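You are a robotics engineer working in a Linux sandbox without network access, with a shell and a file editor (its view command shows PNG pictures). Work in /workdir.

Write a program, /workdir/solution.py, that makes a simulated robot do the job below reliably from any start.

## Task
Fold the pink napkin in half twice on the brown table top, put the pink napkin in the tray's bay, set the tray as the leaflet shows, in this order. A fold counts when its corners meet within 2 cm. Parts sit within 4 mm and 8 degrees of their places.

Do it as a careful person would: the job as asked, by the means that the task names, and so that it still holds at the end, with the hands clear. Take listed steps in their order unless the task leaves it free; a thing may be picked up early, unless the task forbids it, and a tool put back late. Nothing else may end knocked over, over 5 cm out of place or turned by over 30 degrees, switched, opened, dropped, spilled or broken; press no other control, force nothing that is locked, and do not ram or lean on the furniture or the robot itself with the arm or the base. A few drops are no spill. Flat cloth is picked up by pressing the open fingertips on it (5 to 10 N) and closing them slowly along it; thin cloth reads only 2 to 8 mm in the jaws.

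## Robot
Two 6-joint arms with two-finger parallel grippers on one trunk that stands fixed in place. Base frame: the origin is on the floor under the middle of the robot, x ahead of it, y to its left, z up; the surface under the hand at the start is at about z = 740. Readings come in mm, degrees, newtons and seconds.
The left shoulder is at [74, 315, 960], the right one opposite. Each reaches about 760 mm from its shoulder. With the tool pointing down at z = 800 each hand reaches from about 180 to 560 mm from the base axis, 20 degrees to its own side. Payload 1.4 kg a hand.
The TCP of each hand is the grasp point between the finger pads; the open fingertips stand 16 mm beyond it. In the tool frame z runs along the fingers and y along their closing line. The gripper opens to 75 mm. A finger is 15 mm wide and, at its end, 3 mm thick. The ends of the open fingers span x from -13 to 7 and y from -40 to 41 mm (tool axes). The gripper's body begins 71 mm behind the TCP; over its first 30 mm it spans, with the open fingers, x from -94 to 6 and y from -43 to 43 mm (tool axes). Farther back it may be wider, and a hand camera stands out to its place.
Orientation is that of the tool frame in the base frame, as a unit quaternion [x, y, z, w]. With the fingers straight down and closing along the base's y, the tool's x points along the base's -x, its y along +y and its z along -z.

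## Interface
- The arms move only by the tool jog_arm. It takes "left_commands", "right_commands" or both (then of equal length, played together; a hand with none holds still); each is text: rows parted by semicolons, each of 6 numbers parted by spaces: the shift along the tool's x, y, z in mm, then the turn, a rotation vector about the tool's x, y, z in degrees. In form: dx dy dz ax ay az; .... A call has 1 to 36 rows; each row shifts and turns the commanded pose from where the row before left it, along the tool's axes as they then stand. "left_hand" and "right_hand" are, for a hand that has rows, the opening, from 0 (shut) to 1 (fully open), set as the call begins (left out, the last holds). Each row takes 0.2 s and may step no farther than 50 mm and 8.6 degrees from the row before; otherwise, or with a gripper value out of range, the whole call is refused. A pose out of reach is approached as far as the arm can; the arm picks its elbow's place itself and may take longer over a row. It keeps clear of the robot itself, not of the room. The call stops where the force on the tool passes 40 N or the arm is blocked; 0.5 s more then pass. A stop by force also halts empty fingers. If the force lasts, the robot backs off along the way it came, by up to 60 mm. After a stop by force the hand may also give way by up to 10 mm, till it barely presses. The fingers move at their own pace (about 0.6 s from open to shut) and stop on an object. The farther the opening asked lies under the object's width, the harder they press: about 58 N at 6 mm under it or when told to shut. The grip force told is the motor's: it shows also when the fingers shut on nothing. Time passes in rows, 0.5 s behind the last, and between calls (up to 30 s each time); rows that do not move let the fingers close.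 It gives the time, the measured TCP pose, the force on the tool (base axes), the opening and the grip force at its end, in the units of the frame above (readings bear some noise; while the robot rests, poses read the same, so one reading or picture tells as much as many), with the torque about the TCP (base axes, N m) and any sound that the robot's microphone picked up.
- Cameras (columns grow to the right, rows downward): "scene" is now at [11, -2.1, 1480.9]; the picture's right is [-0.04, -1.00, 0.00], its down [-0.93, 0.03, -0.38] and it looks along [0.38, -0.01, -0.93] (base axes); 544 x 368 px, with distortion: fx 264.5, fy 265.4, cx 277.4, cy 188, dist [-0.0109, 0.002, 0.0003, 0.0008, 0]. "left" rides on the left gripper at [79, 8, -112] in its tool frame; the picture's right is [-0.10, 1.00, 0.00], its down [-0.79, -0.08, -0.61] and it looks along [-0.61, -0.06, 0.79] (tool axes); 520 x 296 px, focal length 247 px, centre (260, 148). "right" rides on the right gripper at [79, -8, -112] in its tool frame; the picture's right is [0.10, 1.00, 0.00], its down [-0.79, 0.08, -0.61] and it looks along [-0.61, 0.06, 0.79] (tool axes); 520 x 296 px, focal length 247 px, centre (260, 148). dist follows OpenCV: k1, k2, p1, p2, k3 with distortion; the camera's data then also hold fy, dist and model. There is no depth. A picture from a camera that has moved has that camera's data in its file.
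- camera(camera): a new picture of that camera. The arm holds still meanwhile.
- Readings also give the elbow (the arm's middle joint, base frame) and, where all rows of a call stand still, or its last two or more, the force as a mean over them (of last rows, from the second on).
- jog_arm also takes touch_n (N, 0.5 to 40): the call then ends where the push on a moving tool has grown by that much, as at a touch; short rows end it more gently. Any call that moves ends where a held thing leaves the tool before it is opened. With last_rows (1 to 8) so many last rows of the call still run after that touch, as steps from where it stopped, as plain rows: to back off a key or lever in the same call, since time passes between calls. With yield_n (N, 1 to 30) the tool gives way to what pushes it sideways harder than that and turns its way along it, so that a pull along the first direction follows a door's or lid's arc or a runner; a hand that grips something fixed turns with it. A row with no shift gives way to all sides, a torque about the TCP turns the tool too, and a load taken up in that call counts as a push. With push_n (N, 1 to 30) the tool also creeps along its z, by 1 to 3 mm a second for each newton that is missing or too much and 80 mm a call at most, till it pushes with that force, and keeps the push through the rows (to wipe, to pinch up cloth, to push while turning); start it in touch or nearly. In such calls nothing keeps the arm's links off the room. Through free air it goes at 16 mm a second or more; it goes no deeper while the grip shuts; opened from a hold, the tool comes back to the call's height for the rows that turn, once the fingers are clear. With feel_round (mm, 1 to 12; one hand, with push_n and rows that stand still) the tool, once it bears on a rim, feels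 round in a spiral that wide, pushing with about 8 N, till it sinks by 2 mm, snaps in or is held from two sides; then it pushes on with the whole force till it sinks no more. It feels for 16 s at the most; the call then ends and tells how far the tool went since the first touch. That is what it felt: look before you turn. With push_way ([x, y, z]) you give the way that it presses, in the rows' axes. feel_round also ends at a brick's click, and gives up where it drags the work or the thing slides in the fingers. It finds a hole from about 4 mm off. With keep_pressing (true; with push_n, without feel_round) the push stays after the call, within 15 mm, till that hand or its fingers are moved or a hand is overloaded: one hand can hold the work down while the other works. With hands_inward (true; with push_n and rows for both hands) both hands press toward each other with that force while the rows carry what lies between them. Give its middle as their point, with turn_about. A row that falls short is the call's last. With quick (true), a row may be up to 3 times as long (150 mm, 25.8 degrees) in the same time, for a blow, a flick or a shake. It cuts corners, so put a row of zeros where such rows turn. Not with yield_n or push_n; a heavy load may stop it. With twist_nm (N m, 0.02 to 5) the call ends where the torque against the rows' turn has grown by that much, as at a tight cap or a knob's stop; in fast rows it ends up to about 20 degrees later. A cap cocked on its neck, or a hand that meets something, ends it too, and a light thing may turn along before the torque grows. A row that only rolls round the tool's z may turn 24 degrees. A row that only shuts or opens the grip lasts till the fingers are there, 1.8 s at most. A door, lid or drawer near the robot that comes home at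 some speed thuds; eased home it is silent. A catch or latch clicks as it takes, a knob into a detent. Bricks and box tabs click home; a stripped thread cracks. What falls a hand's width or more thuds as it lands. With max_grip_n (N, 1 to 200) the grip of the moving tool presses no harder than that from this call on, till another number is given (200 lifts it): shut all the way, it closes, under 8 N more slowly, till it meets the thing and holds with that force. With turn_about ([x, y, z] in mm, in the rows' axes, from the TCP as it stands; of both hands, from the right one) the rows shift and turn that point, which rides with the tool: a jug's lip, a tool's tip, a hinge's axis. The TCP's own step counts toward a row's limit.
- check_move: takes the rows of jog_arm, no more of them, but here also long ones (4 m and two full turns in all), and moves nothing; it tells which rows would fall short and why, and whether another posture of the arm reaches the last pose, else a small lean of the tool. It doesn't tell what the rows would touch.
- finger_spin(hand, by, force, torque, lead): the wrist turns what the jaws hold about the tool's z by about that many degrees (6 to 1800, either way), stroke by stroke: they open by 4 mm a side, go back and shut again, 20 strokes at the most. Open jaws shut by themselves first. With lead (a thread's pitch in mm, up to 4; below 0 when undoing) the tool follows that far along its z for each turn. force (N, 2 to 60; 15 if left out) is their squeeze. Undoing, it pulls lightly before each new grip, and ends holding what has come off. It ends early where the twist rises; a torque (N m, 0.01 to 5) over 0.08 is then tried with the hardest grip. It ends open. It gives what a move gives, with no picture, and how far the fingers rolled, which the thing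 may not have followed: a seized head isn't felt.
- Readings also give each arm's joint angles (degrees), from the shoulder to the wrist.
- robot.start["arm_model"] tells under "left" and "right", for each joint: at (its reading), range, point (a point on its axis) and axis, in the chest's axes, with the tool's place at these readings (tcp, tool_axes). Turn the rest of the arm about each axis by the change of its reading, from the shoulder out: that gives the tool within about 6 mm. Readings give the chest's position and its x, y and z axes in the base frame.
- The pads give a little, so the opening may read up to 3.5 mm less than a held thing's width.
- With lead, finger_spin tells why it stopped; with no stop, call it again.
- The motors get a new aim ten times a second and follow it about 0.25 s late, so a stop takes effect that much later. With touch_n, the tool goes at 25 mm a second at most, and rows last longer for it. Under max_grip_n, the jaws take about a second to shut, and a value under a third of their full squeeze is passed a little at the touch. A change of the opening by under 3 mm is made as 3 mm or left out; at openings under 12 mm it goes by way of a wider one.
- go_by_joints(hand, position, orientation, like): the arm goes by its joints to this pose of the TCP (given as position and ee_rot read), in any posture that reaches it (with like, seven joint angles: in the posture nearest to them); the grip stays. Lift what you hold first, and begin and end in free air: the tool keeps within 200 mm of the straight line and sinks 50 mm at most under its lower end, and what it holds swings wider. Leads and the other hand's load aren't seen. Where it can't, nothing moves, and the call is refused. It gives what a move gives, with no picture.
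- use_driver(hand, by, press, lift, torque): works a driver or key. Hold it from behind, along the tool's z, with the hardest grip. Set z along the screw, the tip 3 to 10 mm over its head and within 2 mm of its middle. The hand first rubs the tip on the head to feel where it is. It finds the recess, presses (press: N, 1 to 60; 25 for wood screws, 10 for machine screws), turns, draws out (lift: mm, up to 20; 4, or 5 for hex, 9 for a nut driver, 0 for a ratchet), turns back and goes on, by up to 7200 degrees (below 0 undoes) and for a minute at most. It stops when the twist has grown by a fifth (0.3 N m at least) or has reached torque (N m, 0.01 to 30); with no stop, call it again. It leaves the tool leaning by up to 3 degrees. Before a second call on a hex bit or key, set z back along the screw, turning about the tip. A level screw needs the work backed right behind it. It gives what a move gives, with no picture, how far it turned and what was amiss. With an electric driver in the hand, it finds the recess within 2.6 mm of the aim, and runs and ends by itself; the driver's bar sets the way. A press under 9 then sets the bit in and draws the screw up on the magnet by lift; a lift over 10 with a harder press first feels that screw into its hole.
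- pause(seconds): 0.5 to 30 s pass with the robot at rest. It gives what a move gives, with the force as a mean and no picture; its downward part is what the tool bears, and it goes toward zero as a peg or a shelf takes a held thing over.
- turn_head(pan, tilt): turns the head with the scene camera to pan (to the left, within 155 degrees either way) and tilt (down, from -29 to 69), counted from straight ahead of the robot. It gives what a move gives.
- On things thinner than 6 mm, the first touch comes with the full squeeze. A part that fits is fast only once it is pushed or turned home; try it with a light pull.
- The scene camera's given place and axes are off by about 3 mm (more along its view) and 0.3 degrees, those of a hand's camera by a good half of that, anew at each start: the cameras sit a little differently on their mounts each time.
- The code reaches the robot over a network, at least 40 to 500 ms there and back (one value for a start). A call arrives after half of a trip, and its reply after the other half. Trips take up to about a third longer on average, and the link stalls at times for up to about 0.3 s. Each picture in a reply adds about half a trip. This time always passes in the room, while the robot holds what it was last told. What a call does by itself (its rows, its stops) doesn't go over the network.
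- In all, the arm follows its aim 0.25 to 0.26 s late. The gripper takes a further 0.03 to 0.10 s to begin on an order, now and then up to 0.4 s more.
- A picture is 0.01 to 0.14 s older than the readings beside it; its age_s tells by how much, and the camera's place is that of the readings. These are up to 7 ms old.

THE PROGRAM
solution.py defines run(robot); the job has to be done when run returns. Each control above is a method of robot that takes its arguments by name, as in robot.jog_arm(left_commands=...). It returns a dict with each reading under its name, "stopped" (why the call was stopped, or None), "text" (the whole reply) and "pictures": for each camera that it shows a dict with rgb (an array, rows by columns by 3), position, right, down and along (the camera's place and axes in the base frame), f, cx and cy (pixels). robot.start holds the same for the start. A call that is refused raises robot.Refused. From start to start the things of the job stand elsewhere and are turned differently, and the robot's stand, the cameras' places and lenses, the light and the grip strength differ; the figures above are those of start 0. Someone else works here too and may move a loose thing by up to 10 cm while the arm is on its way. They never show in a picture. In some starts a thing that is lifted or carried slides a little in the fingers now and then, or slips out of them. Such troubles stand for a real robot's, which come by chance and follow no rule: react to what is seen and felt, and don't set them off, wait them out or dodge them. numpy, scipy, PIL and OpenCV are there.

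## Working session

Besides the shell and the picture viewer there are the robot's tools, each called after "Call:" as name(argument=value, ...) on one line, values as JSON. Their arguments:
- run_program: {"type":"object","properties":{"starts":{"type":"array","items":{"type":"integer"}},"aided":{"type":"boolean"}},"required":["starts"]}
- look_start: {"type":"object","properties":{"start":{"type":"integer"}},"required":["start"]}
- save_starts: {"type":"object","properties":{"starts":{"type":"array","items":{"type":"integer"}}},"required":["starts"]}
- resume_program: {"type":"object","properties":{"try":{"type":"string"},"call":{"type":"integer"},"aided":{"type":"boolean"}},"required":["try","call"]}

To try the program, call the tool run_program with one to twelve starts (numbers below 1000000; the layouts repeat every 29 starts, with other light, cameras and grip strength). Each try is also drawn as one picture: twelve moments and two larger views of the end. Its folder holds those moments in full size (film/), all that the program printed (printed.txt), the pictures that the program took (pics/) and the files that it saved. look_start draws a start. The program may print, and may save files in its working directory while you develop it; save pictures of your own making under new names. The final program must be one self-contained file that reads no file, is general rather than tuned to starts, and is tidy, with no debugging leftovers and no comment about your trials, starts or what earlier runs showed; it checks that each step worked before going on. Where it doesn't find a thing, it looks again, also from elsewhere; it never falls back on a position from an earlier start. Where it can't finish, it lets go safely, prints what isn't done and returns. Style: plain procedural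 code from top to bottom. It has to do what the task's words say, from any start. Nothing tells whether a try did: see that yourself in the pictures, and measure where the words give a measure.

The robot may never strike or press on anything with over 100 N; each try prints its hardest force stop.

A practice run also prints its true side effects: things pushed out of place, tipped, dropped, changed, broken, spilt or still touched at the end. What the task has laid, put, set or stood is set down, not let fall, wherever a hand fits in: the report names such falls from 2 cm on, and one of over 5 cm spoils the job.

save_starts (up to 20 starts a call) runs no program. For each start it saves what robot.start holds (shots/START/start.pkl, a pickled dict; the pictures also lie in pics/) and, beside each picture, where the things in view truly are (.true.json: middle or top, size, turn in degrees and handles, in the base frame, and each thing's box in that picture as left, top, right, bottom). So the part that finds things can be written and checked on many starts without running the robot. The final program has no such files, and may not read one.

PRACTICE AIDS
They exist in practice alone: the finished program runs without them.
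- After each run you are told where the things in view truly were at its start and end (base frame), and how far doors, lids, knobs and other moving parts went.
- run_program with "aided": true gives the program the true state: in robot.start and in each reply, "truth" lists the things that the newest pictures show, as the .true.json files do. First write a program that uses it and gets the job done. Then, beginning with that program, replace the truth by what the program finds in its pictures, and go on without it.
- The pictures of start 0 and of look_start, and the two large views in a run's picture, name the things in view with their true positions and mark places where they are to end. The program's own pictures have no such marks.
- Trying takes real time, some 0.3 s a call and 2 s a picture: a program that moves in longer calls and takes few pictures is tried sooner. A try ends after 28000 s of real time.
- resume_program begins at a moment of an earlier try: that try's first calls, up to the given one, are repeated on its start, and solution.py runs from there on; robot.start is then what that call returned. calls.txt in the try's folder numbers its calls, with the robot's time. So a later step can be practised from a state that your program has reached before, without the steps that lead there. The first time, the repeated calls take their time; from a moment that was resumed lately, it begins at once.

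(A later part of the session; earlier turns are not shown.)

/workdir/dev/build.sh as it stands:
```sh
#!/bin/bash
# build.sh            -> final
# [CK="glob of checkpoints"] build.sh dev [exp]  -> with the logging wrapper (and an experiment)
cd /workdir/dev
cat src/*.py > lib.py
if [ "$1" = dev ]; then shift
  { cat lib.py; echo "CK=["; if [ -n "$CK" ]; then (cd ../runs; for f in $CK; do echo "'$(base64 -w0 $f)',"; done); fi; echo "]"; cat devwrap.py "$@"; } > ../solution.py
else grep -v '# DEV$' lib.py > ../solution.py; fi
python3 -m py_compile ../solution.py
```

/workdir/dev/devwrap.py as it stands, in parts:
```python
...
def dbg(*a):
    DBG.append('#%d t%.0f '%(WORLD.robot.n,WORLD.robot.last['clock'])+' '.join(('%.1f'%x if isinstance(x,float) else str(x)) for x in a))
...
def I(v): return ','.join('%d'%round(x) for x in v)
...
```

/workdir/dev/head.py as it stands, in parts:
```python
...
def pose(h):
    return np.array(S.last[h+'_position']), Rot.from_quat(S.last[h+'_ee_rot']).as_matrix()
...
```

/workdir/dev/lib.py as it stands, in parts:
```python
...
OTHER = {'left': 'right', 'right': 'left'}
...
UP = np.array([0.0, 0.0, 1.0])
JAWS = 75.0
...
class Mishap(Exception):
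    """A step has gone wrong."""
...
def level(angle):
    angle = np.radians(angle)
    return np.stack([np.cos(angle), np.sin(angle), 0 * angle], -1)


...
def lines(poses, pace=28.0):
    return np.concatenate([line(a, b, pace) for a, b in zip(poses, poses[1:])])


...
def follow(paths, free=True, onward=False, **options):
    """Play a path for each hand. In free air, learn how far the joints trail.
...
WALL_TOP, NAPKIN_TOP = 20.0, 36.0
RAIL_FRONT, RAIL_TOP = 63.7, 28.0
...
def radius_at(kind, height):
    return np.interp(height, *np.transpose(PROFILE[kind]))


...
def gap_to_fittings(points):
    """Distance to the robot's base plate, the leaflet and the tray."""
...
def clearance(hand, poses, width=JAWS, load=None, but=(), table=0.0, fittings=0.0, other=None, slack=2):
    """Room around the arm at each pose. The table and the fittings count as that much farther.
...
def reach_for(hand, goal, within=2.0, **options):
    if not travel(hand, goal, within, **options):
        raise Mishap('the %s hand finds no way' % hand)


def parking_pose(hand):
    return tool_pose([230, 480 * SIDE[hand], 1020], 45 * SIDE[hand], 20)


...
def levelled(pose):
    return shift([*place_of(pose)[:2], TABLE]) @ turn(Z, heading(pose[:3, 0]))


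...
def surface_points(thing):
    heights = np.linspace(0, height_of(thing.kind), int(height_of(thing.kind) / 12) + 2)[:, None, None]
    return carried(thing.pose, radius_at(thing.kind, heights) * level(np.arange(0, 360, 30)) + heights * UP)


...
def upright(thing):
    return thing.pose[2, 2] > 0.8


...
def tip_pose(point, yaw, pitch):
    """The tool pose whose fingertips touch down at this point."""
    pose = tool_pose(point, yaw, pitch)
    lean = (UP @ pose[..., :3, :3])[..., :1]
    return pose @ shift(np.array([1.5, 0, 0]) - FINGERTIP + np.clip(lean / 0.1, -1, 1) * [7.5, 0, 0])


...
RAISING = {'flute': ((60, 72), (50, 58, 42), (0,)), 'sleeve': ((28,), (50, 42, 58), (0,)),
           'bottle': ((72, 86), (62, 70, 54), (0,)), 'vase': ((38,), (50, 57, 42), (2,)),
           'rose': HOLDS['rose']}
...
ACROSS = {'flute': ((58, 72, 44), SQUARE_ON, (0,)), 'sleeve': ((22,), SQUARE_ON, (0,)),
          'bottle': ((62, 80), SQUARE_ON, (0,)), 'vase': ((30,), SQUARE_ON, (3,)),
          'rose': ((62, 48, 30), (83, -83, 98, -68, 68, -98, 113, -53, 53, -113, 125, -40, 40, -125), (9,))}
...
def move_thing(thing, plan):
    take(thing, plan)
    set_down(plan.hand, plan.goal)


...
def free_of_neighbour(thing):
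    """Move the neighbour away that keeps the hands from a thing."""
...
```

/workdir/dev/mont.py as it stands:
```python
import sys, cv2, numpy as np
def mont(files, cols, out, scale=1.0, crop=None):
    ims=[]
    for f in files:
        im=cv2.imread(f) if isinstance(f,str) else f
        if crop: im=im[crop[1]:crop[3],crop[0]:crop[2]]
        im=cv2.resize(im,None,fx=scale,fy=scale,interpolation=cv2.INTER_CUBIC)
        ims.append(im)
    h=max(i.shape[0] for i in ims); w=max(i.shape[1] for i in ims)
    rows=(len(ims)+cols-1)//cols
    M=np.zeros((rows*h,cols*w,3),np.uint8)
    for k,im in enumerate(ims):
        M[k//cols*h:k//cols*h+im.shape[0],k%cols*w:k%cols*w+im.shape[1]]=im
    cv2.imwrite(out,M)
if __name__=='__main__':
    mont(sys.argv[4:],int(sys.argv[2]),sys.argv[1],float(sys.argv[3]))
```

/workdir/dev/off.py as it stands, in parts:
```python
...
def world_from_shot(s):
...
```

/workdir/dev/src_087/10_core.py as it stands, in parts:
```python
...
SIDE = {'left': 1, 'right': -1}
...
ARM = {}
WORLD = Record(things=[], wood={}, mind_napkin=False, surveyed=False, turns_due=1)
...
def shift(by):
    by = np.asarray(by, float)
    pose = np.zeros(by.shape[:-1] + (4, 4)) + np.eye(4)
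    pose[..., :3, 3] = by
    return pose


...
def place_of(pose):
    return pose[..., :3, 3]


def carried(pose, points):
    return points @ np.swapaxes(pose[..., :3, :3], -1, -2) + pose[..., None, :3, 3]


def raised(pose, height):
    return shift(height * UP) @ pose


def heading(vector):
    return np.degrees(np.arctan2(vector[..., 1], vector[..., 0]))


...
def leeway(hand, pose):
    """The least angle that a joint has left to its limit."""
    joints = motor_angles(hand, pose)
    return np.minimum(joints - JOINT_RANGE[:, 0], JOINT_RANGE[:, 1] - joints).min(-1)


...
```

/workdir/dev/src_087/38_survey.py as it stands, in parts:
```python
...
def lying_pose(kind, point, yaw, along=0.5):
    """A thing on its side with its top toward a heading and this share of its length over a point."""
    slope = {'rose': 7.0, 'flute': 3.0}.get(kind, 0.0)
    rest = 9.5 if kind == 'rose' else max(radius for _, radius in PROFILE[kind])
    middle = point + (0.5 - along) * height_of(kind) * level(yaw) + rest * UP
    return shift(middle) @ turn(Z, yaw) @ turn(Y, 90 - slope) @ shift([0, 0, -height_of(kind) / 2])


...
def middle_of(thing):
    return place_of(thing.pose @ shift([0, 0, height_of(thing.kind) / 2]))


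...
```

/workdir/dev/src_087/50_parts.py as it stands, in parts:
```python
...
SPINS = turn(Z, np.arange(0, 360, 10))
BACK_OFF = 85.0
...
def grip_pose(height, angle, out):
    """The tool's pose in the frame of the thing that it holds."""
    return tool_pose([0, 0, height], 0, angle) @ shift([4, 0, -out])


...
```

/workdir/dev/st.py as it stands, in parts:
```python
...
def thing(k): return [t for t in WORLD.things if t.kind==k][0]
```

```bash
cd /workdir/dev; cat src/50_parts*; cat src/20_plan*
```

```text
# ---------------------------------------------------------------- planning a grip

# How a thing is held: heights on its axis, angles of the hand to that axis, and how far toward the
# fingertips it sits, each with the best first. The second table serves to stand a lying thing up,
# the third to move it as it lies.
HOLDS = {'flute': ((58, 50, 66, 78), (35, 40, 30, 45, 20, 50, 60, 10), (0,)),
         'sleeve': ((42, 36), (30, 20, 40, 10, 0, 48, 55, 62), (0, 8)),
         'bottle': ((156,), (20, 10, 30, 0, 40, 50, 60, 70), (0,)),
         'vase': ((45, 36), (35, 45, 25, 15, 0, 55), (0,)),
         'rose': ((106,), (55, 50, 60, 65), (6,))}
RAISING = {'flute': ((60, 72), (50, 58, 42), (0,)), 'sleeve': ((28,), (50, 42, 58), (0,)),
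           'bottle': ((72, 86), (62, 70, 54), (0,)), 'vase': ((38,), (50, 57, 42), (2,)),
           'rose': HOLDS['rose']}
SQUARE_ON = (88, -88, 103, -73, 73, -103, 118, -58, 58, -118, 133, -43, 43, -133)
ACROSS = {'flute': ((58, 72, 44), SQUARE_ON, (0,)), 'sleeve': ((22,), SQUARE_ON, (0,)),
          'bottle': ((62, 80), SQUARE_ON, (0,)), 'vase': ((30,), SQUARE_ON, (3,)),
          'rose': ((62, 48, 30), (83, -83, 98, -68, 68, -98, 113, -53, 53, -113, 125, -40, 40, -125), (9,))}
SPINS = turn(Z, np.arange(0, 360, 10))
BACK_OFF = 85.0
HOVER = 17.0


def girth(kind, grip):
    """The opening with which the fingers hold a thing."""
    if kind == 'rose':
        return 30.0 if grip[2, 3] > 95 else 2 * radius_at(kind, 0)
    return 2 * radius_at(kind, grip[2, 3] + np.linspace(-12, 40 * abs(grip[2, 2]), 14)).max()


def grip_pose(height, angle, out):
    """The tool's pose in the frame of the thing that it holds."""
    return tool_pose([0, 0, height], 0, angle) @ shift([4, 0, -out])


def rim_shows(poses, load, middle, radius):
    """What share of a hole's rim the hand's camera sees from each pose, past its load and all else."""
    rim, shares = middle + radius * level(np.arange(0, 360, 15)), []
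    for pose in poses:
        rays = carried(inv(pose), rim) - CAMERA
        seen = in_sight(Record(pose=pose @ shift(CAMERA)), rim + UP, also=[Record(kind=load.kind, pose=pose @ load.pose)])
        shares.append((seen & (np.arctan2(-rays[:, 0], rays[:, 2]) > np.radians(7.5))).mean())
    return np.array(shares)


def best_poses(hand, thing, poses, grip, width, rises):
    """Tool poses for this grip on a thing at any of these poses, with their ratings and rooms."""
    tools = (poses[:, None] @ SPINS @ grip).reshape(-1, 4, 4)
    order = np.repeat(np.arange(len(poses)), len(SPINS))
    ends = tools, raised(tools, rises[-1]), tools @ shift([0, 0, -BACK_OFF])
    slack = np.min([leeway(hand, end) for end in ends], 0)
    usable = (slack > 3) & (tools[:, 2, 2] < -0.2) & (abs(tools[:, 2, 1]) < 0.35)
    tools, order, slack = tools[usable], order[usable], slack[usable]
    ways = [tools @ shift([0, 0, -back]) for back in (0, 25, 55, BACK_OFF)]
    ways += [raised(tools, rise) for rise in rises]
    room = clearance(hand, np.array(ways), width, but=[thing], table=13, fittings=10,
                     other=parking_pose(OTHER[hand])).min(0)
    twist = abs(joints_for(hand, tools)[:, 4:] - [90, 0]).sum(1)
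    rating = np.minimum(room, 12) + 0.2 * np.minimum(room, 25) + 0.3 * np.minimum(slack, 12)
    return tools, rating - 0.02 * twist - 0.1 * order - 20 * abs(tools[:, 2, 1]), room


def plan_move(hand, thing, goals, holds, rise=25, hole=None):
    """The grip, and the tool poses at which to take a thing and to set it down at one of the goals."""
    plans = []
    for choice in product(*map(enumerate, holds[thing.kind])):
        ranks, hold = np.transpose(choice)
        grip = grip_pose(*hold)
        load = Record(kind=thing.kind, pose=inv(grip))
        held = load_balls(load)
        if held[held[:, 0] > -100, 2].min() < -67 or not len(goals):
            continue
        for spare in (24, 13):
            width = min(girth(thing.kind, grip) + spare, JAWS)
            takes, rating, room = best_poses(hand, thing, thing.pose[None], grip, width, [25])
            if room.max(initial=0) > 9:
                break
        if room.max(initial=0) < 3:
            continue
        puts, put_rating, put_room = best_poses(hand, thing, goals, grip, girth(thing.kind, grip) + 8, [rise / 2, rise])
        if put_room.max(initial=0) > 1:
            if hole:
                shows = rim_shows(raised(puts, 20 + HOVER), load, place_of(goals[0]) + 20 * UP, hole)
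                put_rating += 30 * np.minimum(shows, 0.4)
            plans.append(Record(hand=hand, grip=grip, width=width, take=takes[rating.argmax()],
                                goal=puts[put_rating.argmax()] @ inv(grip), room=room[rating.argmax()],
                                score=rating.max() + put_rating.max() - ranks @ [1.5, 1, 4] + 0.1 * spare))
    return max(plans, key=lambda plan: plan.score, default=None)


def free_spots(thing, around, reach=100):
    """Places on the table near a point that are clear of everything else, the best first."""
    spots = cells(around[:2] - reach, around[:2] + reach, 25).reshape(-1, 3)
    gaps = [gap_to_edge(spots) + 20, gap_to_fittings(spots + 10 * UP)]
    gaps += [gap_to_thing(other, spots + 10 * UP) for other in WORLD.things if other is not thing]
    room = np.min(gaps, 0)
    stretch = np.maximum(spots[:, 0] - 560, 0)
    order = (norm(spots[:, :2] - around[:2], axis=1) + 1.5 * stretch - 5 * np.minimum(room, 90)).argsort()
    return spots[order][room[order] > 68]


def lying_poses(thing, spots):
    return np.array([lying_pose(thing.kind, spot, yaw) for spot in spots for yaw in range(0, 360, 30)])


def relay_point():
    """Where both hands reach."""
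    return np.array([max(WORLD.table[0] - TABLE_HALF[0] + 120, 400), WORLD.tray[1, 3] + 270, TABLE])


# ---------------------------------------------------------------- taking and setting down

def load_pose(hand):
    return tool(hand) @ ARM[hand].load.pose


def foot(hand):
    return place_of(load_pose(hand))


def move_load(hand, poses, **options):
    follow({hand: np.array(poses) @ inv(ARM[hand].load.pose)}, free=False, **options)


def lower(hand, aim, drop, lag=4.5):
    """Let the tool down in small steps, in line with a pose, until it lags because something bears it."""
    height, lags = tool(hand)[2, 3], []
    while height > aim[2, 3] - drop:
        height -= 2.5
        follow({hand: [raised(aim, height - aim[2, 3])]}, free=False, onward=True)
        lags.append(tool(hand)[2, 3] - height)
        if lags[-1] > min(lags) + lag:
            break
    dbg('  lags', np.array(lags))  # DEV


def take(thing, plan):
    """Look at a thing from close by, take it and lift it a little."""
    hand, arm, before = plan.hand, ARM[plan.hand], thing.pose
    show_plan(thing, plan)  # DEV
    reach_for(hand, plan.take @ shift([0, 0, -BACK_OFF]), 3, max_grip_n=60, **{hand + '_hand': plan.width / JAWS})
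    agree, thing.shown = refit([look(hand)], thing), np.inf
    dbg('confirm %.2f' % agree, place_of(thing.pose - before))  # DEV
    if agree < 0.3:
        raise Mishap('the %s is not where it was' % thing.kind)
    grip = thing.pose @ inv(before) @ plan.take
    lowest = carried(grip, hand_balls(plan.width)[:, :3])[:, 2].min() - TABLE - ground_at(place_of(grip)[None])[0]
    grip = raised(grip, max(0, 1 - lowest))
    glide(hand, grip @ shift([0, 0, -24]), 12, within=2)
    if thing.kind == 'rose' and lowest < 5:
        glide(hand, raised(grip, 6), 5, free=False)
        lower(hand, grip, 14)
        follow({hand: [raised(tool(hand), 1)]}, free=False)
    else:
        glide(hand, grip, 5, free=upright(thing))
    open_to(hand, 0, 9)
    width = girth(thing.kind, plan.grip)
    dbg('gripped', arm.width, 'of', width)  # DEV
    if not max(2, width - 9) < arm.width < width + 6:
        raise Mishap('the fingers have missed the %s' % thing.kind)
    held = inv(tool(hand)) @ thing.pose @ inv(before) @ plan.take @ inv(plan.grip)
    held[1, 3] -= place_of(held @ shift([0, 0, plan.grip[2, 3]]))[1]
    arm.load = Record(kind=thing.kind, pose=held, thing=thing, width=arm.width)
    forget(thing)
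    lifted = raised(tool(hand), 18)
    glide(hand, lifted, 5)
    settle({hand: lifted}, 4)


def fit_load(hand, views):
    """See how the load sits in the hand. It may slide between the pads and swing about their middle."""
    load, held = ARM[hand].load, load_pose(hand)
    pivot = tool(hand) @ turn(Y, np.degrees(np.arctan2(load.pose[0, 2], load.pose[2, 2])))
    fits = []
    for swing, slide in ((0, 0), (0, -14), (14, 0), (-14, 0), (28, 0), (-28, 0)):
        start = nudged(held, pivot, np.array([0, 0, slide, 0, swing, 0]))
        pose, agree = fit_thing(views, load, start, [2.5, 1.2, 5, 1, 4, 1], pivot)
        fits.append((np.nan_to_num(agree) - 0.1 * bool(fits), pose))
        if fits[-1][0] > 0.5:
            break
    agree, pose = max(fits, key=lambda fit: fit[0])
    dbg('  load %.2f' % agree, len(fits), place_of(pose - held), 'tilt', np.degrees(np.arcsin(pose[:2, 2])))  # DEV
    if agree > 0.3:
        load.pose = inv(tool(hand)) @ pose


def let_go(hand, spare=10):
    """Open the fingers a little and draw them back."""
    arm = ARM[hand]
    open_to(hand, arm.width + spare, 5)
    backs = tool(hand) @ shift(np.arange(8, BACK_OFF + 4, 8)[:, None] * -UP)
    follow({hand: eased(hand, backs) if leeway(hand, backs).min() < 1 else backs}, free=False)
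    renew_aim(hand)


def release(hand, pose, seat=None):
    """Leave the load at a pose and make sure that it stays there."""
    thing, ARM[hand].load = ARM[hand].load.thing, None
    follow({hand: [tool(hand)]}, free=False)
    thing.pose, thing.shown = pose, np.inf
    WORLD.things.append(thing)
    let_go(hand)
    agree = refit([look(hand)], thing)
    tell_left(thing, pose, agree, seat)  # DEV
    stays = agree > (0.3 if seat is None else 0.5)
    if seat is not None:
        thing.pose = pose
        if not stays:
            park_both()
            stays = showing(look('scene'), thing) > 0.2
    if not stays:
        raise Mishap('the %s has not stayed where it was put' % thing.kind)
    thing.shown, thing.seat = 0, seat


def set_down(hand, goal):
    load = ARM[hand].load
    reach_for(hand, raised(goal, 16) @ inv(load.pose), 3)
    fit_load(hand, [look(hand)])
    glide(hand, raised(goal, 6) @ inv(load.pose), 3.5, free=False)
    lower(hand, goal @ inv(load.pose), 14)
    release(hand, goal)


def move_thing(thing, plan):
    take(thing, plan)
    set_down(plan.hand, plan.goal)


def plan_aside(thing, spots):
    """A plan to move a thing to one of these spots, standing or lying as it does."""
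    if upright(thing):
        return plan_move('left', thing, shift(spots[:12]), HOLDS)
    return plan_move('left', thing, lying_poses(thing, spots[:12:2]), ACROSS)


def plan_closer(thing):
    """A plan to stand a thing, or else to lay it, where the right hand can take it."""
    spots = free_spots(thing, relay_point() - (0 if upright(thing) else np.array([30, 20, 0])))
    hands = sorted(SIDE, key=lambda hand: norm(middle_of(thing) - root(hand)))
    for hand in hands * (thing.kind != 'rose'):
        plan = plan_move(hand, thing, shift(spots[:3]), HOLDS if upright(thing) else RAISING)
        if plan:
            return plan
    if upright(thing):
        return None
    grip, goals = grip_pose(*(values[0] for values in RAISING[thing.kind])), lying_poses(thing, spots[:12:2])
    rated = np.array([best_poses('right', thing, goal[None], grip, 60, [25])[1].max(initial=0) for goal in goals])
    choices = [goals[np.argsort(-rated)[:min(14, (rated > 10).sum())]]]
    if norm((middle_of(thing) - relay_point())[:2]) > 100:
        choices.append(goals)
    return next(filter(None, (plan_move(hand, thing, goals, ACROSS) for goals in choices for hand in hands)), None)


def free_of_neighbour(thing):
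    """Move the neighbour away that keeps the hands from a thing."""
    things = WORLD.things
    neighbours = [other for other in loose_things() if other is not thing and other.kind != 'block']
    for other in sorted(neighbours, key=lambda other: norm(middle_of(other) - middle_of(thing)))[:3]:
        forget(other)
        helps, WORLD.things = plan_closer(thing), things
        spots = free_spots(other, middle_of(other), 250)
        spots = spots[np.minimum(norm(spots - middle_of(thing), axis=1), norm(spots - relay_point(), axis=1)) > 170]
        plan = helps and plan_aside(other, spots)
        if plan:
            return move_thing(other, plan)
    raise Mishap('no hand can take the %s' % thing.kind)


def rake_free(thing):
    """Draw a lying thing off what it lies against, with the open fingers astride it and above the tray's wall."""
    height, yaw = RAISING[thing.kind][0][0], heading(thing.pose[:3, 2])
    width = min(2 * radius_at(thing.kind, height) + 20, JAWS)
    spot = place_of(levelled(thing.pose @ shift(height * UP)))
    way = max(45 * level(yaw + np.array([90, -90])), key=lambda way: gap_to_fittings(surface_points(thing) + way).mean())
    for tips, pitch, facing, hand in product((WALL_TOP + 3, RAIL_TOP + 2), (0, 15, -15, 30, -30), (0, 180), SIDE):
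        poses = shift([50 * UP, 0 * UP, way, way + 50 * UP]) @ tip_pose(spot + tips * UP, yaw + facing, pitch)
        if clearance(hand, poses, width, but=[thing], fittings=7, other=parking_pose(OTHER[hand]), slack=5).min() > 7:
            dbg('rake', hand, thing.kind, I(spot), I(way), tips, pitch)  # DEV
            reach_for(hand, poses[0], **{hand + '_hand': width / JAWS})
            follow({hand: lines(poses, 5)}, free=False)
            thing.shown = np.inf
            return True
    return False


def clear_around_napkin(margin):
    """Move the parts that lie on the napkin, or stand this close beside it, farther off."""
    for _ in range(6):
        near, depth, width = napkin_frame(find_napkin())

        def gap(points):
            return gap_to_box(near, [-200, -width / 2, -99], [max(depth, 300) + 25, width / 2, 300], points)

        close = [thing for thing in loose_things() if thing.kind != 'block'
                 and gap(surface_points(thing)).min() < margin + {'rose': 12, 'bottle': 40}.get(thing.kind, 0)]
        for thing in sorted(close, key=lambda thing: (not upright(thing), gap(middle_of(thing)))):
            spots = free_spots(thing, middle_of(thing), 400)
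            plan = plan_aside(thing, spots[(gap(spots) > margin + 85 + 30 * (thing.kind == 'bottle')) & (carried(inv(near), spots)[:, Y] > 0)])
            if plan:
                move_thing(thing, plan)
                break
        else:
            return


# ---------------------------------------------------------------- setting the tray

# The leaflet's steps: the thing, its hole, how high over the hole's floor it rests and enters, how far
# the hand must be able to raise it, and by how much its rounded foot looks farther off than it is.
STEPS = [Record(**dict(zip(('kind', 'hole', 'rest', 'rim', 'rise', 'beyond'), step))) for step in (
    ('sleeve', 'sleeve', 0, 20, 60, 2.1), ('bottle', 'sleeve', 4, 44, 120, 0),
< truncated lines 314-412 >
...d = lead - miss * [1, 1, 0.4] * (0.9 if attempt == 0 else 0.6)
    return lead


def wobble(aim, angle):
    """Rock the load round on its foot under a light push, so that it works its way into a hole."""
    centre = raised(aim, foot('right')[2] - aim[2, 3])
    swings = np.interp(np.arange(28), [-1, 3, 18, 27], [0, angle, angle, 0])[:, None] * level(45 * np.arange(28))
    ARM['right'].push = -2 * UP
    move_load('right', nudged(centre, centre, np.c_[0 * swings, swings]))
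    ARM['right'].push = np.zeros(3)


def sink_in(step, mouth, aim):
    """Let the load down into a mouth, as long as it makes headway. Gives whether it is home."""
    for _ in range(3):
        lower('right', aim @ inv(ARM['right'].load.pose), step.rim - step.rest + 12)
        tell_depth('low', step, mouth, aim)  # DEV
        depth = mouth[2] - foot('right')[2]
        if depth > 0.75 * (step.rim - step.rest) + 3 * (step.kind == 'bottle'):
            return True
        wobble(aim, np.degrees(1.6 / radius_at(step.kind, 10)) * (step.kind != 'rose'))
        tell_depth('wob', step, mouth, aim)  # DEV
        if mouth[2] - foot('right')[2] < depth + 2:
            break
    return False


def roomy_spin(step, mouth, spin):
    """This spin of the load, or the nearest other one, at which the hand has room all the way in."""
    load, way = ARM['right'].load, shift(mouth + np.outer((step.rest - step.rim, 0, HOVER), UP))
    for change in (0, 10, -10, 20, -20, 30, -30):
        room = clearance('right', way @ turn(Z, spin + change) @ inv(load.pose), load.width, table=13, fittings=12)
        if room.min() > (0 if change else -4):
            return spin + change
    raise Mishap('the %s has swung too far in the fingers' % step.kind)


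def insert(step, spin):
    """Put the right hand's load into its place, turned about its own axis by spin."""
    load, into_rail = ARM['right'].load, step.kind in step.hole
    mouth = place_of(seat_pose(step, step.rim))
    known, seen, felt, lead, tries = [(mouth, np.eye(3) / 7 ** 2)], [], [], np.zeros(3), 0

    def over(point, height):
        return shift(point + height * UP) @ turn(Z, spin) @ inv(load.pose)

    reach_for('right', over(mouth, HOVER + 3), 3)
    for attempt in range(10):
        if not into_rail and (attempt == 0 or not seen):
            peek('left', mouth + 10 * UP, (0, -25, 25)[attempt % 3], 45, distance=270, room=35, slant=22)
        seen = sight_hole(step, mouth, seen, 9 if tries else 5) if into_rail else sight_holder(step, mouth, seen)
        mouth, ahead = fuse(known + seen + felt), level(heading(tool('right')[:3, 2]))
        tell_aim(step, mouth, ahead)  # DEV
        spin, before = roomy_spin(step, mouth, spin), spin
        ready = spin == before and (seen or attempt > 1)
        if ready and into_rail and not felt:
            glide('right', over(mouth - 10 * ahead, 9), 4, free=False)
            lower('right', over(mouth - 10 * ahead, 0), 22, lag=7.5)
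            tell_depth('touch', step, mouth)  # DEV
            felt = [(foot('right'), np.outer(UP, UP) / 0.3 ** 2)]
            mouth = fuse(known + seen + felt)
        elif ready:
            # The left camera tells least along its line of sight, so that is where to search.
            search_way = level(heading(mouth - place_of(tool('left')))) * (not into_rail)
            aim = shift(mouth + step.beyond * ahead + (0, 4, -4, 8, -8)[tries % 5] * search_way) @ turn(Z, spin)
            lead, tries = run_up(raised(aim, 7), lead), tries + 1
            if sink_in(step, mouth, shift(lead) @ aim):
                seat = seat_pose(step, step.rest)
                return release('right', seat, inv(WORLD.tray) @ seat)
            if into_rail and tries % 3 == 0:
                seen, felt = [], []
        glide('right', raised(tool('right'), mouth[2] + HOVER - foot('right')[2]), 5, free=False)
        glide('right', over(mouth, HOVER), 5, within=4)
    raise Mishap('the %s does not go in' % step.kind)


def set_part(step):
    for attempt in range(8):
        survey()
        loose = [thing for thing in loose_things() if thing.kind == step.kind]
        if not loose:
            raise Mishap('the %s is not to be seen' % step.kind)
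        thing = min(loose, key=lambda thing: thing.pose[1, 3])
        # For a thing that has fallen by the tray, the hand has to come close to the napkin.
        gap = gap_to_fittings(surface_points(thing)).min()
        WORLD.mind_napkin = gap > 30
        if attempt < 2 and gap < 16 and not upright(thing) and not ground_at(middle_of(thing)[None])[0] and rake_free(thing):
            continue
        if thing.pose[1, 3] < relay_point()[1] + 120 and upright(thing) != (step.kind == 'rose'):
            plan = plan_move('right', thing, seat_pose(step, step.rest)[None], HOLDS, step.rise,
                             HOLES[step.hole][1] if step.kind in step.hole else None)
            if plan and plan.room > 7:
                take(thing, plan)
                return insert(step, heading(plan.goal[:3, 0]))
        plan = plan_closer(thing)
        if plan:
            move_thing(thing, plan)
        else:
            free_of_neighbour(thing)
    raise Mishap('the right hand cannot take the %s' % step.kind)

# ---------------------------------------------------------------- shapes and free space

# The round things as (height, radius) from the foot up.
PROFILE = {
    'flute': [(0, 19), (20, 19), (65, 22.5), (85, 22.5), (118, 20.5)],
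    'sleeve': [(0, 30.3), (44, 30.3)],
    'bottle': [(0, 26), (95, 26), (130, 15.5), (146, 12.7), (168, 12.3), (171, 13.6), (184, 13.6)],
    'vase': [(0, 16), (48, 16), (70, 7.7), (84, 9.2)],
    'rose': [(0, 2.7), (100, 2.7), (108, 16.5), (116, 11)],
    'block': [(0, 39), (43, 39)],
}
# A finger's sections as (z, least x, thickness) in the tool frame.
FINGER = np.array([(16, -9, 3), (4, -17, 4.5), (-8, -27, 7), (-20, -40, 11), (-32, -55, 16),
                   (-44, -74, 22), (-56, -88, 24), (-68, -88, 24)], float)
# Middles of the balls that make up the wrist, in the knuckle's frame.
KNUCKLE = np.array([(-37, 0, 0), (-37, 0, 45), (0, 0, 35), (0, 0, 60)], float)
TABLE_HALF = np.array([370.0, 640.0])
# In the tray's frame, whose origin lies on the table under its middle.
TRAY_HALF, TRAY_FLOOR = np.array([140.0, 132.0]), 8.0
WALL_TOP, NAPKIN_TOP = 20.0, 36.0
RAIL_FRONT, RAIL_TOP = 63.7, 28.0
HOLE_X = 101.9
HOLES = {'left flute': (102.0, 19.7), 'sleeve': (32.0, 30.7), 'vase': (-39.05, 16.73),
         'right flute': (-102.0, 19.7)}


def height_of(kind):
    return PROFILE[kind][-1][0]


def radius_at(kind, height):
    return np.interp(height, *np.transpose(PROFILE[kind]))


def finger_points(width, side):
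    return np.array([(x, side * (width / 2 + out), z) for z, least, thick in FINGER
                     for x in np.linspace(least, 6, int((6 - least) / 16) + 2)
                     for out in (0, thick)])


def hand_balls(width):
    """The gripper with its camera as balls (x, y, z, radius) in the tool frame."""
    balls = [(*point, 0) for side in (1, -1) for point in finger_points(width, side)]
    balls += [(x, y, -76, 14) for x in (-80, -56, -32, -8) for y in (-32, -11, 11, 32)]
    balls += [(-44, 0, z, 34) for z in (-105, -135)] + [(-44, 0, -166, 45)]
    balls += [(x, 0, -132, 9) for x in (0, 20, 40, 60)]
    balls += [(x, y, z, 11) for x, z in ((77, -127), (94, -114), (98, -120), (82, -133))
              for y in (-20, 0, 20)]
    return np.array(balls, float)


def load_balls(load):
    """What the hand holds as balls in the tool frame."""
    heights = np.linspace(0, height_of(load.kind), int(height_of(load.kind) / 20) + 2)
    points = [radius_at(load.kind, z) * level(angle) + z * UP
              for z in heights for angle in range(0, 360, 36)]
    return np.c_[carried(load.pose, np.array(points)), np.zeros(len(points))]


def gap_to_thing(thing, points):
    local = (points - place_of(thing.pose)) @ thing.pose[:3, :3]
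    along = local[..., 2]
    aside = np.hypot(local[..., 0], local[..., 1]) - radius_at(thing.kind, along)
    beyond = np.maximum(-along, along - height_of(thing.kind))
    return np.where((aside > 0) & (beyond > 0), np.hypot(aside, beyond), np.maximum(aside, beyond))


def gap_to_box(pose, low, high, points):
    local = (points - place_of(pose)) @ pose[:3, :3]
    return np.maximum(low - local, local - high).max(-1)


def gap_to_edge(points):
    """How far points lie within the table's top."""
    return (TABLE_HALF - abs(points[..., :2] - WORLD.table[:2])).min(-1)


def ground_at(points):
    """How high over the table a thing rests at these points."""
    local = carried(inv(WORLD.tray), points)
    on_tray = (abs(local[..., :2]) < TRAY_HALF).all(-1)
    return on_tray * np.where(local[..., 0] > RAIL_FRONT, RAIL_TOP, TRAY_FLOOR + 6)


def gap_to_fittings(points):
    """Distance to the robot's base plate, the leaflet and the tray."""
    bay_top = NAPKIN_TOP if WORLD.mind_napkin else WALL_TOP
    gaps = [gap_to_box(np.eye(4), [-200, -430, 850], [160, 430, 872], points),
            gap_to_box(WORLD.leaflet @ turn(Y, 36), [0, -215, -20], [200, 215, 335], points),
            gap_to_box(WORLD.tray, [*-TRAY_HALF, -9], [RAIL_FRONT, TRAY_HALF[1], bay_top], points),
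            gap_to_box(WORLD.tray, [RAIL_FRONT, -TRAY_HALF[1], -9], [*TRAY_HALF, RAIL_TOP], points)]
    return np.min(gaps, 0)


def body_points(hand, poses, width, load=None):
    """Middles and radii of the balls that make up hand, load and forearm at each pose."""
    balls = hand_balls(width)
    if load is not None:
        balls = np.vstack([balls, load_balls(load)])
    elbow, wrist, knuckle, _ = chain(hand, joints_for(hand, poses))
    forearm = np.stack([place_of(wrist + share * (elbow - wrist)) for share in (0, 0.2, 0.4, 0.7)], -2)
    links = [carried(poses, balls[:, :3]), forearm, carried(knuckle, KNUCKLE)]
    return np.concatenate(links, -2), np.r_[balls[:, 3], np.full(4 + len(KNUCKLE), 43)]


def gap_between(first, second):
    """The least distance between two sets of balls."""
    (points, radii), (others, other_radii) = ((p[..., r > 0, :], r[r > 0]) for p, r in (first, second))
    spans = norm(points[..., :, None, :] - others[..., None, :, :], axis=-1)
    return (spans - radii[:, None] - other_radii).min((-1, -2))


def clearance(hand, poses, width=JAWS, load=None, but=(), table=0.0, fittings=0.0, other=None, slack=2):
    """Room around the arm at each pose. The table and the fittings count as that much farther.

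    The other hand stands where it is, or at the poses given.
    """
    points, radii = body_points(hand, poses, width, load)
    gaps = [points[..., 2] - TABLE + table, gap_to_fittings(points) + fittings]
    gaps += [gap_to_thing(thing, points) for thing in WORLD.things
             if not any(thing is one for one in but)]
    room = (np.min(gaps, 0) - radii).min(-1)
    elbow = place_of(chain(hand, joints_for(hand, poses))[0])
    upper_arm = root(hand) + np.array([[0, -60], [0, 0], [0.2, 0], [0.4, 0], [0.6, 0]]) @ np.stack([elbow - root(hand), 0 * elbow + UP], -2)
    room = np.minimum(room, gap_between((points[..., :-8, :], radii[:-8]), (upper_arm, np.full(5, 58))))
    other = tool(OTHER[hand]) if other is None else other
    if norm(place_of(poses) - place_of(other), axis=-1).min(initial=999) < 500:
        room = np.minimum(room, gap_between((points, radii), body_points(OTHER[hand], other, width)))
    return np.where(leeway(hand, poses) > slack, room, -99)


def route(hand, goal, room):
    """The shortest way, keeping low with a load, that leaves this much room."""
    arm, start = ARM[hand], tool(hand)
    ends = place_of(np.array([start, goal]))
    end_room = clearance(hand, np.array([start, goal]), arm.width, arm.load, table=12, slack=-99)
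    end_room = np.maximum(end_room, [-40, -8]) - 2
    rng, slack = np.random.default_rng(len(WORLD.things)), min(2, leeway(hand, start) - 1)
    ways = [(0, [start, goal])]
    # Half way there, as the crow flies or as the joints go: the wrist may have to turn the long way round.
    middles = line(start, goal, count=2)[0], chain(hand, (joints_for(hand, start) + joints_for(hand, goal)) / 2)[-1]
    for spread in rng.uniform(0, 1, 1500):
        top = ends[:, 2].min() + rng.uniform(0, 300) * spread ** 0.5
        way = [start]
        for share, pose in zip((0, 0.5, 1), (start, middles[rng.integers(2)], goal)):
            point = place_of(pose) + rng.normal(0, (130 if share == 0.5 else 35) * spread, 3)
            point[2] = max(top, place_of(pose)[2])
            if arm.load is None and share != 0.5:
                pose = pose @ turn(Y, rng.normal(0, 25 * spread)) @ turn(Z, rng.normal(0, 25 * spread))
            way.append(shift(point - place_of(pose)) @ pose)
        way.append(goal)
        length = norm(np.diff(place_of(np.array(way)), axis=0), axis=1).sum()
        ways.append((length + 150 * spread + (4 * (top - ends[:, 2].min()) if arm.load else 0), way))
    for _, way in sorted(ways, key=lambda entry: entry[0]):
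        if leeway(hand, np.array(way[1:])).min() < slack:
            continue
        path = lines(way, 16)
        from_ends = norm(place_of(path)[:, None] - ends, axis=-1)
        need = end_room + 0.12 * from_ends + np.clip(-10 - end_room, 0, 0.4 * from_ends)
        need = np.minimum(room, need.min(1))
        if all((clearance(hand, path[k::4], arm.width, arm.load, table=12, slack=slack) >= need[k::4]).all()
               for k in range(min(4, len(path)))):
            return way
    return None


def travel(hand, goal, within=None, rooms=(25, 15, 8, 2), **options):
    """Go to a pose around all that stands on the table, if there is a way."""
    for room in rooms:
        way = route(hand, goal, room)
        if way:
            follow({hand: lines(way, 18 if ARM[hand].load else 32)}, **options)
            if within:
                settle({hand: goal}, within)
            return True
    return False


def reach_for(hand, goal, within=2.0, **options):
    if not travel(hand, goal, within, **options):
        raise Mishap('the %s hand finds no way' % hand)


def parking_pose(hand):
    return tool_pose([230, 480 * SIDE[hand], 1020], 45 * SIDE[hand], 20)


def park(hand):
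    """Take the hand up and out of the head camera's view."""
    if norm(place_of(tool(hand) - parking_pose(hand))) > 30:
        reach_for(hand, parking_pose(hand), None, rooms=(25, 15, 8, 0, -8))
        renew_aim(hand)


def park_both():
    for hand in sorted(SIDE, key=lambda hand: -tool(hand)[2, 3]):
        park(hand)


def rise_from_start():
    """Before anything is known: straight up, then aside, high above the table."""
    ways = {}
    for hand in SIDE:
        start = tool(hand)
        high = tool_pose([*place_of(start)[:2], 1025], bearing(hand, place_of(start)) / 2, 20)
        ways[hand] = lines([start, high, parking_pose(hand)])
    follow(ways, left_hand=1.0, right_hand=1.0)
    for hand in SIDE:
        renew_aim(hand)
```

```bash
cd /workdir/dev; python - <<'E'
import re,glob
p=glob.glob('src/40_napkin*')[0];s=open(p).read()
s=s.replace("enumerate((20, 38, 12, 55, 18))","enumerate((38, 55, 20, 45, 18))")
s=s.replace("""    goals = carried(strip, guess + [holds['left'] * [1, -1, 0] + [-4, -32, 24], holds['right'] * [1, -1, 0] + [-1, -2, 16]])
""","""    leads = np.array([[-4, -32, 24], [-1, np.interp(pull, (22, 60), (-6, -2)), 16]])
    goals = carried(strip, guess + leads + [holds[hand] * [1, -1, 0] for hand in SIDE])
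""")
open(p,'w').write(s)
E
./build.sh; cat > t113.py <<'E'
from off import *
exec(open('errs.txt').read())
world_from_shot(4);WORLD.mind_napkin=True;WORLD.surveyed=True
for h in SIDE: ARM[h].errors=np.array(ERRS[555][h])
rose=[t for t in WORLD.things if t.kind=='rose'][0]
print(middle_of(rose),heading(rose.pose[:3,2]))
WORLD.things=[t for t in WORLD.things if t.kind in('flute','rose','block')]
for yaw in (-60,120):
    rose.pose=lying_pose('rose',np.array([736.,367,740]),yaw)
    print(yaw,place_of(rose.pose))
    for h in (84,62,30,14):
        o=[]
        for a in (83,-83,68,-68,113,-113,53,-53,125,-125,40,-40,140,-140):
            tools=(rose.pose[None,None] @ SPINS @ grip_pose(h,a,9)).reshape(-1,4,4)
            ends = tools, raised(tools, 25), tools @ shift([0, 0, -BACK_OFF])
            sl=np.array([leeway('left',e) for e in ends]).min(0)
            ok=(sl>3)&(tools[:,2,2]<-0.2)
            o.append('%d:%.2f'%(a,abs(tools[ok,2,1]).min(initial=9)))
        print('  ',h,*o,flush=True)
E
timeout 60 python t113.py
```

```text
[736. 367. 749.] -59.99999999999999
-60 [707.2 416.9 742.4]
   84 83:9.00 -83:0.93 68:9.00 -68:9.00 113:0.64 -113:0.64 53:9.00 -53:9.00 125:0.64 -125:0.64 40:9.00 -40:9.00 140:0.64 -140:9.00
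   62 83:0.93 -83:0.93 68:9.00 -68:9.00 113:0.64 -113:0.64 53:9.00 -53:9.00 125:0.50 -125:0.64 40:9.00 -40:9.00 140:0.50 -140:0.86
   30 83:0.86 -83:0.76 68:9.00 -68:0.98 113:0.64 -113:0.50 53:9.00 -53:9.00 125:0.50 -125:0.64 40:9.00 -40:9.00 140:0.50 -140:0.76
   14 83:0.76 -83:0.64 68:9.00 -68:0.98 113:0.50 -113:0.50 53:9.00 -53:9.00 125:0.50 -125:0.64 40:9.00 -40:9.00 140:0.50 -140:0.76
120 [764.8 317.1 742.4]
   84 83:0.64 -83:0.76 68:0.64 -68:0.64 113:0.93 -113:9.00 53:0.64 -53:0.64 125:9.00 -125:9.00 40:0.76 -40:0.64 140:9.00 -140:9.00
   62 83:0.64 -83:0.86 68:0.64 -68:0.76 113:0.93 -113:9.00 53:0.64 -53:0.64 125:9.00 -125:9.00 40:0.76 -40:0.64 140:9.00 -140:9.00
   30 83:0.76 -83:0.86 68:0.64 -68:0.76 113:9.00 -113:9.00 53:0.76 -53:0.64 125:9.00 -125:9.00 40:0.86 -40:0.64 140:9.00 -140:9.00
   14 83:0.76 -83:0.93 68:0.76 -68:0.76 113:9.00 -113:9.00 53:0.76 -53:0.76 125:9.00 -125:9.00 40:0.93 -40:0.64 140:9.00 -140:9.00
```

```bash
cd /workdir/dev; python - <<'E'
import re,glob
p=glob.glob('src/50_parts*')[0];s=open(p).read()
a=s.index("def rake_free(thing):");b=s.index("def clear_around_napkin")
s=s[:a]+'''def rake(thing, width, strokes):
    """Make the first of these strokes with open fingers for which a hand has room."""
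    for poses, hand in product(strokes, SIDE):
        room = clearance(hand, poses, width, but=[thing], table=7, fittings=7, other=parking_pose(OTHER[hand]), slack=4)
        if room.min() > 7:
            dbg('rake', hand, thing.kind, I(place_of(poses[1])), I(place_of(poses[2])))  # DEV
            reach_for(hand, poses[0], **{hand + '_hand': width / JAWS})
            follow({hand: lines(poses, 5)}, free=False)
            thing.shown = np.inf
            return True
    return False


def rake_free(thing):
    """Draw a lying thing off what it lies against, with the fingers astride it and above the tray's wall."""
    height, yaw = RAISING[thing.kind][0][0], heading(thing.pose[:3, 2])
    spot = place_of(levelled(thing.pose @ shift(height * UP)))
    way = max(45 * level(yaw + np.array([90, -90])), key=lambda way: gap_to_fittings(surface_points(thing) + way).mean())
    return rake(thing, min(2 * radius_at(thing.kind, height) + 20, JAWS),
                [shift([50 * UP, 0 * UP, way, way + 50 * UP]) @ tip_pose(spot + tips * UP, yaw + facing, pitch)
                 for tips, pitch, facing in product((WALL_TOP + 3, RAIL_TOP + 2), (0, 15, -15, 30, -30), (0, 180))])


def rake_closer(thing):
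    """Draw a thing that lies at the end of the reach toward the robot, with the fingers behind it."""
    height, yaw = ACROSS[thing.kind][0][0], heading(thing.pose[:3, 2])
    way = min(level(yaw + np.array([90, -90])), key=lambda way: way[X])
    spot = place_of(levelled(thing.pose @ shift(height * UP))) - (radius_at(thing.kind, height) + 22) * way
    return rake(thing, 44, [shift([45 * UP, 0 * UP, 100 * way, 90 * way + 45 * UP]) @ tip_pose(spot + 3 * UP, heading(-way), pitch)
                            for pitch in range(10, 50, 5)])


'''+s[b:]
s=s.replace("""            return move_thing(other, plan)
    raise Mishap('no hand can take the %s' % thing.kind)
""","""            return move_thing(other, plan)
    if upright(thing) or not rake_closer(thing):
        raise Mishap('no hand can take the %s' % thing.kind)
""")
s=s.replace('''def free_of_neighbour(thing):
    """Move the neighbour away that keeps the hands from a thing."""''','''def bring_within_reach(thing):
    """Move the neighbour away that keeps the hands from a thing, or else rake the thing closer."""''').replace("free_of_neighbour(","bring_within_reach(")
open(p,'w').write(s)
E
./build.sh; cat exp.sh; cat src/60_main*; grep -n -A8 "^def levelled\|^def tool_pose" src/*; cat > t114.py <<'E'
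from off import *
import lib
exec(open('errs.txt').read())
world_from_shot(4);WORLD.mind_napkin=True;WORLD.surveyed=True
for h in SIDE: ARM[h].errors=np.array(ERRS[555][h])
rose=[t for t in WORLD.things if t.kind=='rose'][0]
WORLD.things=[t for t in WORLD.things if t.kind in('flute','rose','block')]
def rk(thing,width,strokes):
    for poses in strokes:
        print(place_of(poses[1]).round(), clearance('left', poses, width, but=[thing], table=7, fittings=7, other=parking_pose('right'), slack=4).round(1), leeway('left',poses).round())
lib.rake=rk
lib.rake_closer(rose)
E
timeout 60 python t114.py
```

```text
#!/bin/bash
# exp.sh "ck glob" script "python lines"
cd /workdir/dev; echo "$3" > params.py; CK="$1" ./build.sh dev $2 params.py


# ---------------------------------------------------------------- the job

def put_aside(hand):
    """Set the load down on the table, at a spot where the hand has room, or else where it is."""
    load = ARM[hand].load
    if foot(hand)[2] < TABLE + 110 and ground_at(foot(hand)[None])[0]:
        glide(hand, raised(tool(hand), TABLE + 115 - 55 * (load.kind != 'rose') - foot(hand)[2]), 6, free=False)
    spots = np.vstack([free_spots(load.thing, relay_point())[:4], free_spots(load.thing, foot(hand), 200)[:4]])
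    for goals in [shift(spots)] * (load.kind != 'rose') + [lying_poses(load.thing, spots)]:
        tools, rating, _ = best_poses(hand, load.thing, goals, inv(load.pose), load.width + 8, [12, 25])
        for pose in tools[rating > 0][np.argsort(-rating[rating > 0])[:9:4]]:
            if travel(hand, raised(pose, 16)):
                return set_down(hand, pose @ load.pose)
    lower(hand, tool(hand), tool(hand)[2, 3] - TABLE)
    release(hand, load_pose(hand))


def free_hands():
    """After a mishap: set down what is still held, and take both hands up."""
    take_readings(WORLD.robot.pause(seconds=1))
    for arm in ARM.values():
        arm.push = np.zeros(3)
        if arm.load and not holds_load(arm):
            arm.load = None
    empty = [hand for hand in SIDE if ARM[hand].load is None]
    hanging = {hand: line(tool(hand), raised(tool(hand), TABLE + 40 - fingertips(hand)[2]), 9) for hand in empty
               if holds_cloth(hand) and ARM[hand].squeeze > 5 and fingertips(hand)[2] > TABLE + 50}
    if hanging:
        follow(hanging, free=False)
    for hand in empty:
        if tool(hand)[2, 3] < TABLE + 220:
            let_go(hand, 16)
    for hand in set(SIDE) - set(empty):
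        travel(OTHER[hand], parking_pose(OTHER[hand]))
        put_aside(hand)
    park_both()


def troubles():
    """Besides mishaps: calls that the robot refuses, and fits for which a picture shows too little."""
    return Mishap, WORLD.robot.Refused, ValueError, IndexError


def persist(action, attempts=8):
    """Do a step, and try it again after a mishap."""
    for attempt in range(attempts):
        try:
            if attempt:
                free_hands()
                survey(anew=attempt % 2 == 0)
            return action()
        except troubles() as mishap:
            print('A mishap: %s.' % mishap)
            dbg('MISHAP', mishap, '' if isinstance(mishap, Mishap) else traceback.format_exc())  # DEV
            last = mishap
    raise last


def with_room(cloth_step):
    """Do a step on the napkin. Where the hands lack room, more is cleared away; at last they lean farther."""
    pitches = np.array([0, -6, 10, -14, -25, 20, -35, 30])
    for margin, count in ((30, 3), (55, 4), (85, 4), (85, 6), (85, 8)):
        try:
            clear_around_napkin(margin)
            return cloth_step(pitches[:count])
        except Crowded as crowded:
            dbg('CROWDED', margin)  # DEV
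            last = crowded
    raise last


def lay_napkin_out():
    while WORLD.turns_due:
        with_room(turn_napkin_over)


def fold_once():
    lay_napkin_out()
    with_room(first_fold)


def halve(axis, fold):
    """Fold the napkin, unless it is folded along this axis already, and make sure that it is."""
    def is_folded():
        return napkin_frame(find_napkin())[1 + axis] < 0.65 * NAPKIN

    if not is_folded():
        fold()
        if not is_folded():
            raise Mishap('the napkin has not stayed folded')


def get_ready():
    """Find everything on the table, and the errors of both arms."""
    start_arms(WORLD.robot.start)
    rise_from_start()
    for pan, tilt in ((0, 60), (-10, 64), (8, 56), (0, 67)):
        take_readings(WORLD.robot.turn_head(pan=pan, tilt=tilt))
        scene = look('scene')
        if find_fittings(scene):
            break
    else:
        raise Mishap('the tray is not to be seen')
    find_things([scene], [])
    for hand in SIDE:
        if not any(calibrate(hand, find_napkin()) for _ in range(3)):
            raise Mishap('the %s camera does not agree with the head camera' % hand)
        if hand == 'left':
            survey(anew=True)


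def run(robot):
    WORLD.robot = robot
    jobs = [('lay the napkin out', lay_napkin_out),
            ('fold it', lambda: halve(X, fold_once)),
            ('fold it again', lambda: halve(Y, second_fold)),
            ('put it in the bay', put_napkin_in_bay)]
    jobs += [('set the ' + step.kind, lambda step=step: set_part(step)) for step in STEPS]
    done = 0
    try:
        get_ready()
        checkpoint(0)  # DEV
        for _, action in jobs:
            persist(action)
            done += 1
            checkpoint(done)  # DEV
    except troubles() as mishap:
        print('Stopped, because %s. Not done: %s.' % (mishap, ', '.join(name for name, _ in jobs[done:])))
    for _ in range(3):
        try:
            return free_hands()
        except troubles() as mishap:
            print('A mishap while letting go: %s.' % mishap)
src/10_core.py:68:def tool_pose(point, yaw, pitch, roll=0.0):
src/10_core.py-69-    """Fingers down, then swung forward by pitch toward the heading yaw."""
src/10_core.py-70-    return shift(point) @ turn(Z, yaw) @ turn(Y, 180 - np.asarray(pitch)) @ turn(Z, roll)
src/10_core.py-71-
src/10_core.py-72-
src/10_core.py-73-def place_of(pose):
src/10_core.py-74-    return pose[..., :3, 3]
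src/10_core.py-75-
src/10_core.py-76-
--
src/34_find.py:91:def levelled(pose):
src/34_find.py-92-    return shift([*place_of(pose)[:2], TABLE]) @ turn(Z, heading(pose[:3, 0]))
src/34_find.py-93-
src/34_find.py-94-
src/34_find.py-95-def find_fittings(view):
src/34_find.py-96-    """Table, leaflet and tray in a picture of the head camera."""
src/34_find.py-97-    red, blue, bright = np.moveaxis(tints(view), -1, 0)
src/34_find.py-98-    WORLD.table = find_table(view, np.clip(red, 0.05, 0.25) - 0.1 * np.clip(bright, 4.2, 5.2))
src/34_find.py-99-    WORLD.leaflet, white = match_shape(view, bright - 2 * abs(red), 0, leaflet_shape, range(-24, 25, 3))
[762. 377. 760.] [-99. -99. -99. -99.] [-8. -8. -8. -8.]
[761. 377. 760.] [-99. -99. -99. -99.] [-8. -8. -8. -8.]
[760. 376. 760.] [-99. -99. -99. -99.] [-8. -8. -8. -8.]
[758. 375. 760.] [-99. -99. -99. -99.] [-8. -8. -8. -8.]
[757. 375. 760.] [-99. -99. -99. -99.] [-8. -8. -8. -8.]
[756. 374. 760.] [-99. -99. -99. -99.] [-8. -8.  4. -8.]
[754. 373. 759.] [-99.  -99.  -15.5 -12.3] [-8. -8. 25. 13.]
[753. 372. 759.] [-99.  -99.  -15.7 -14.5] [-8. -8. 36. 29.]
```

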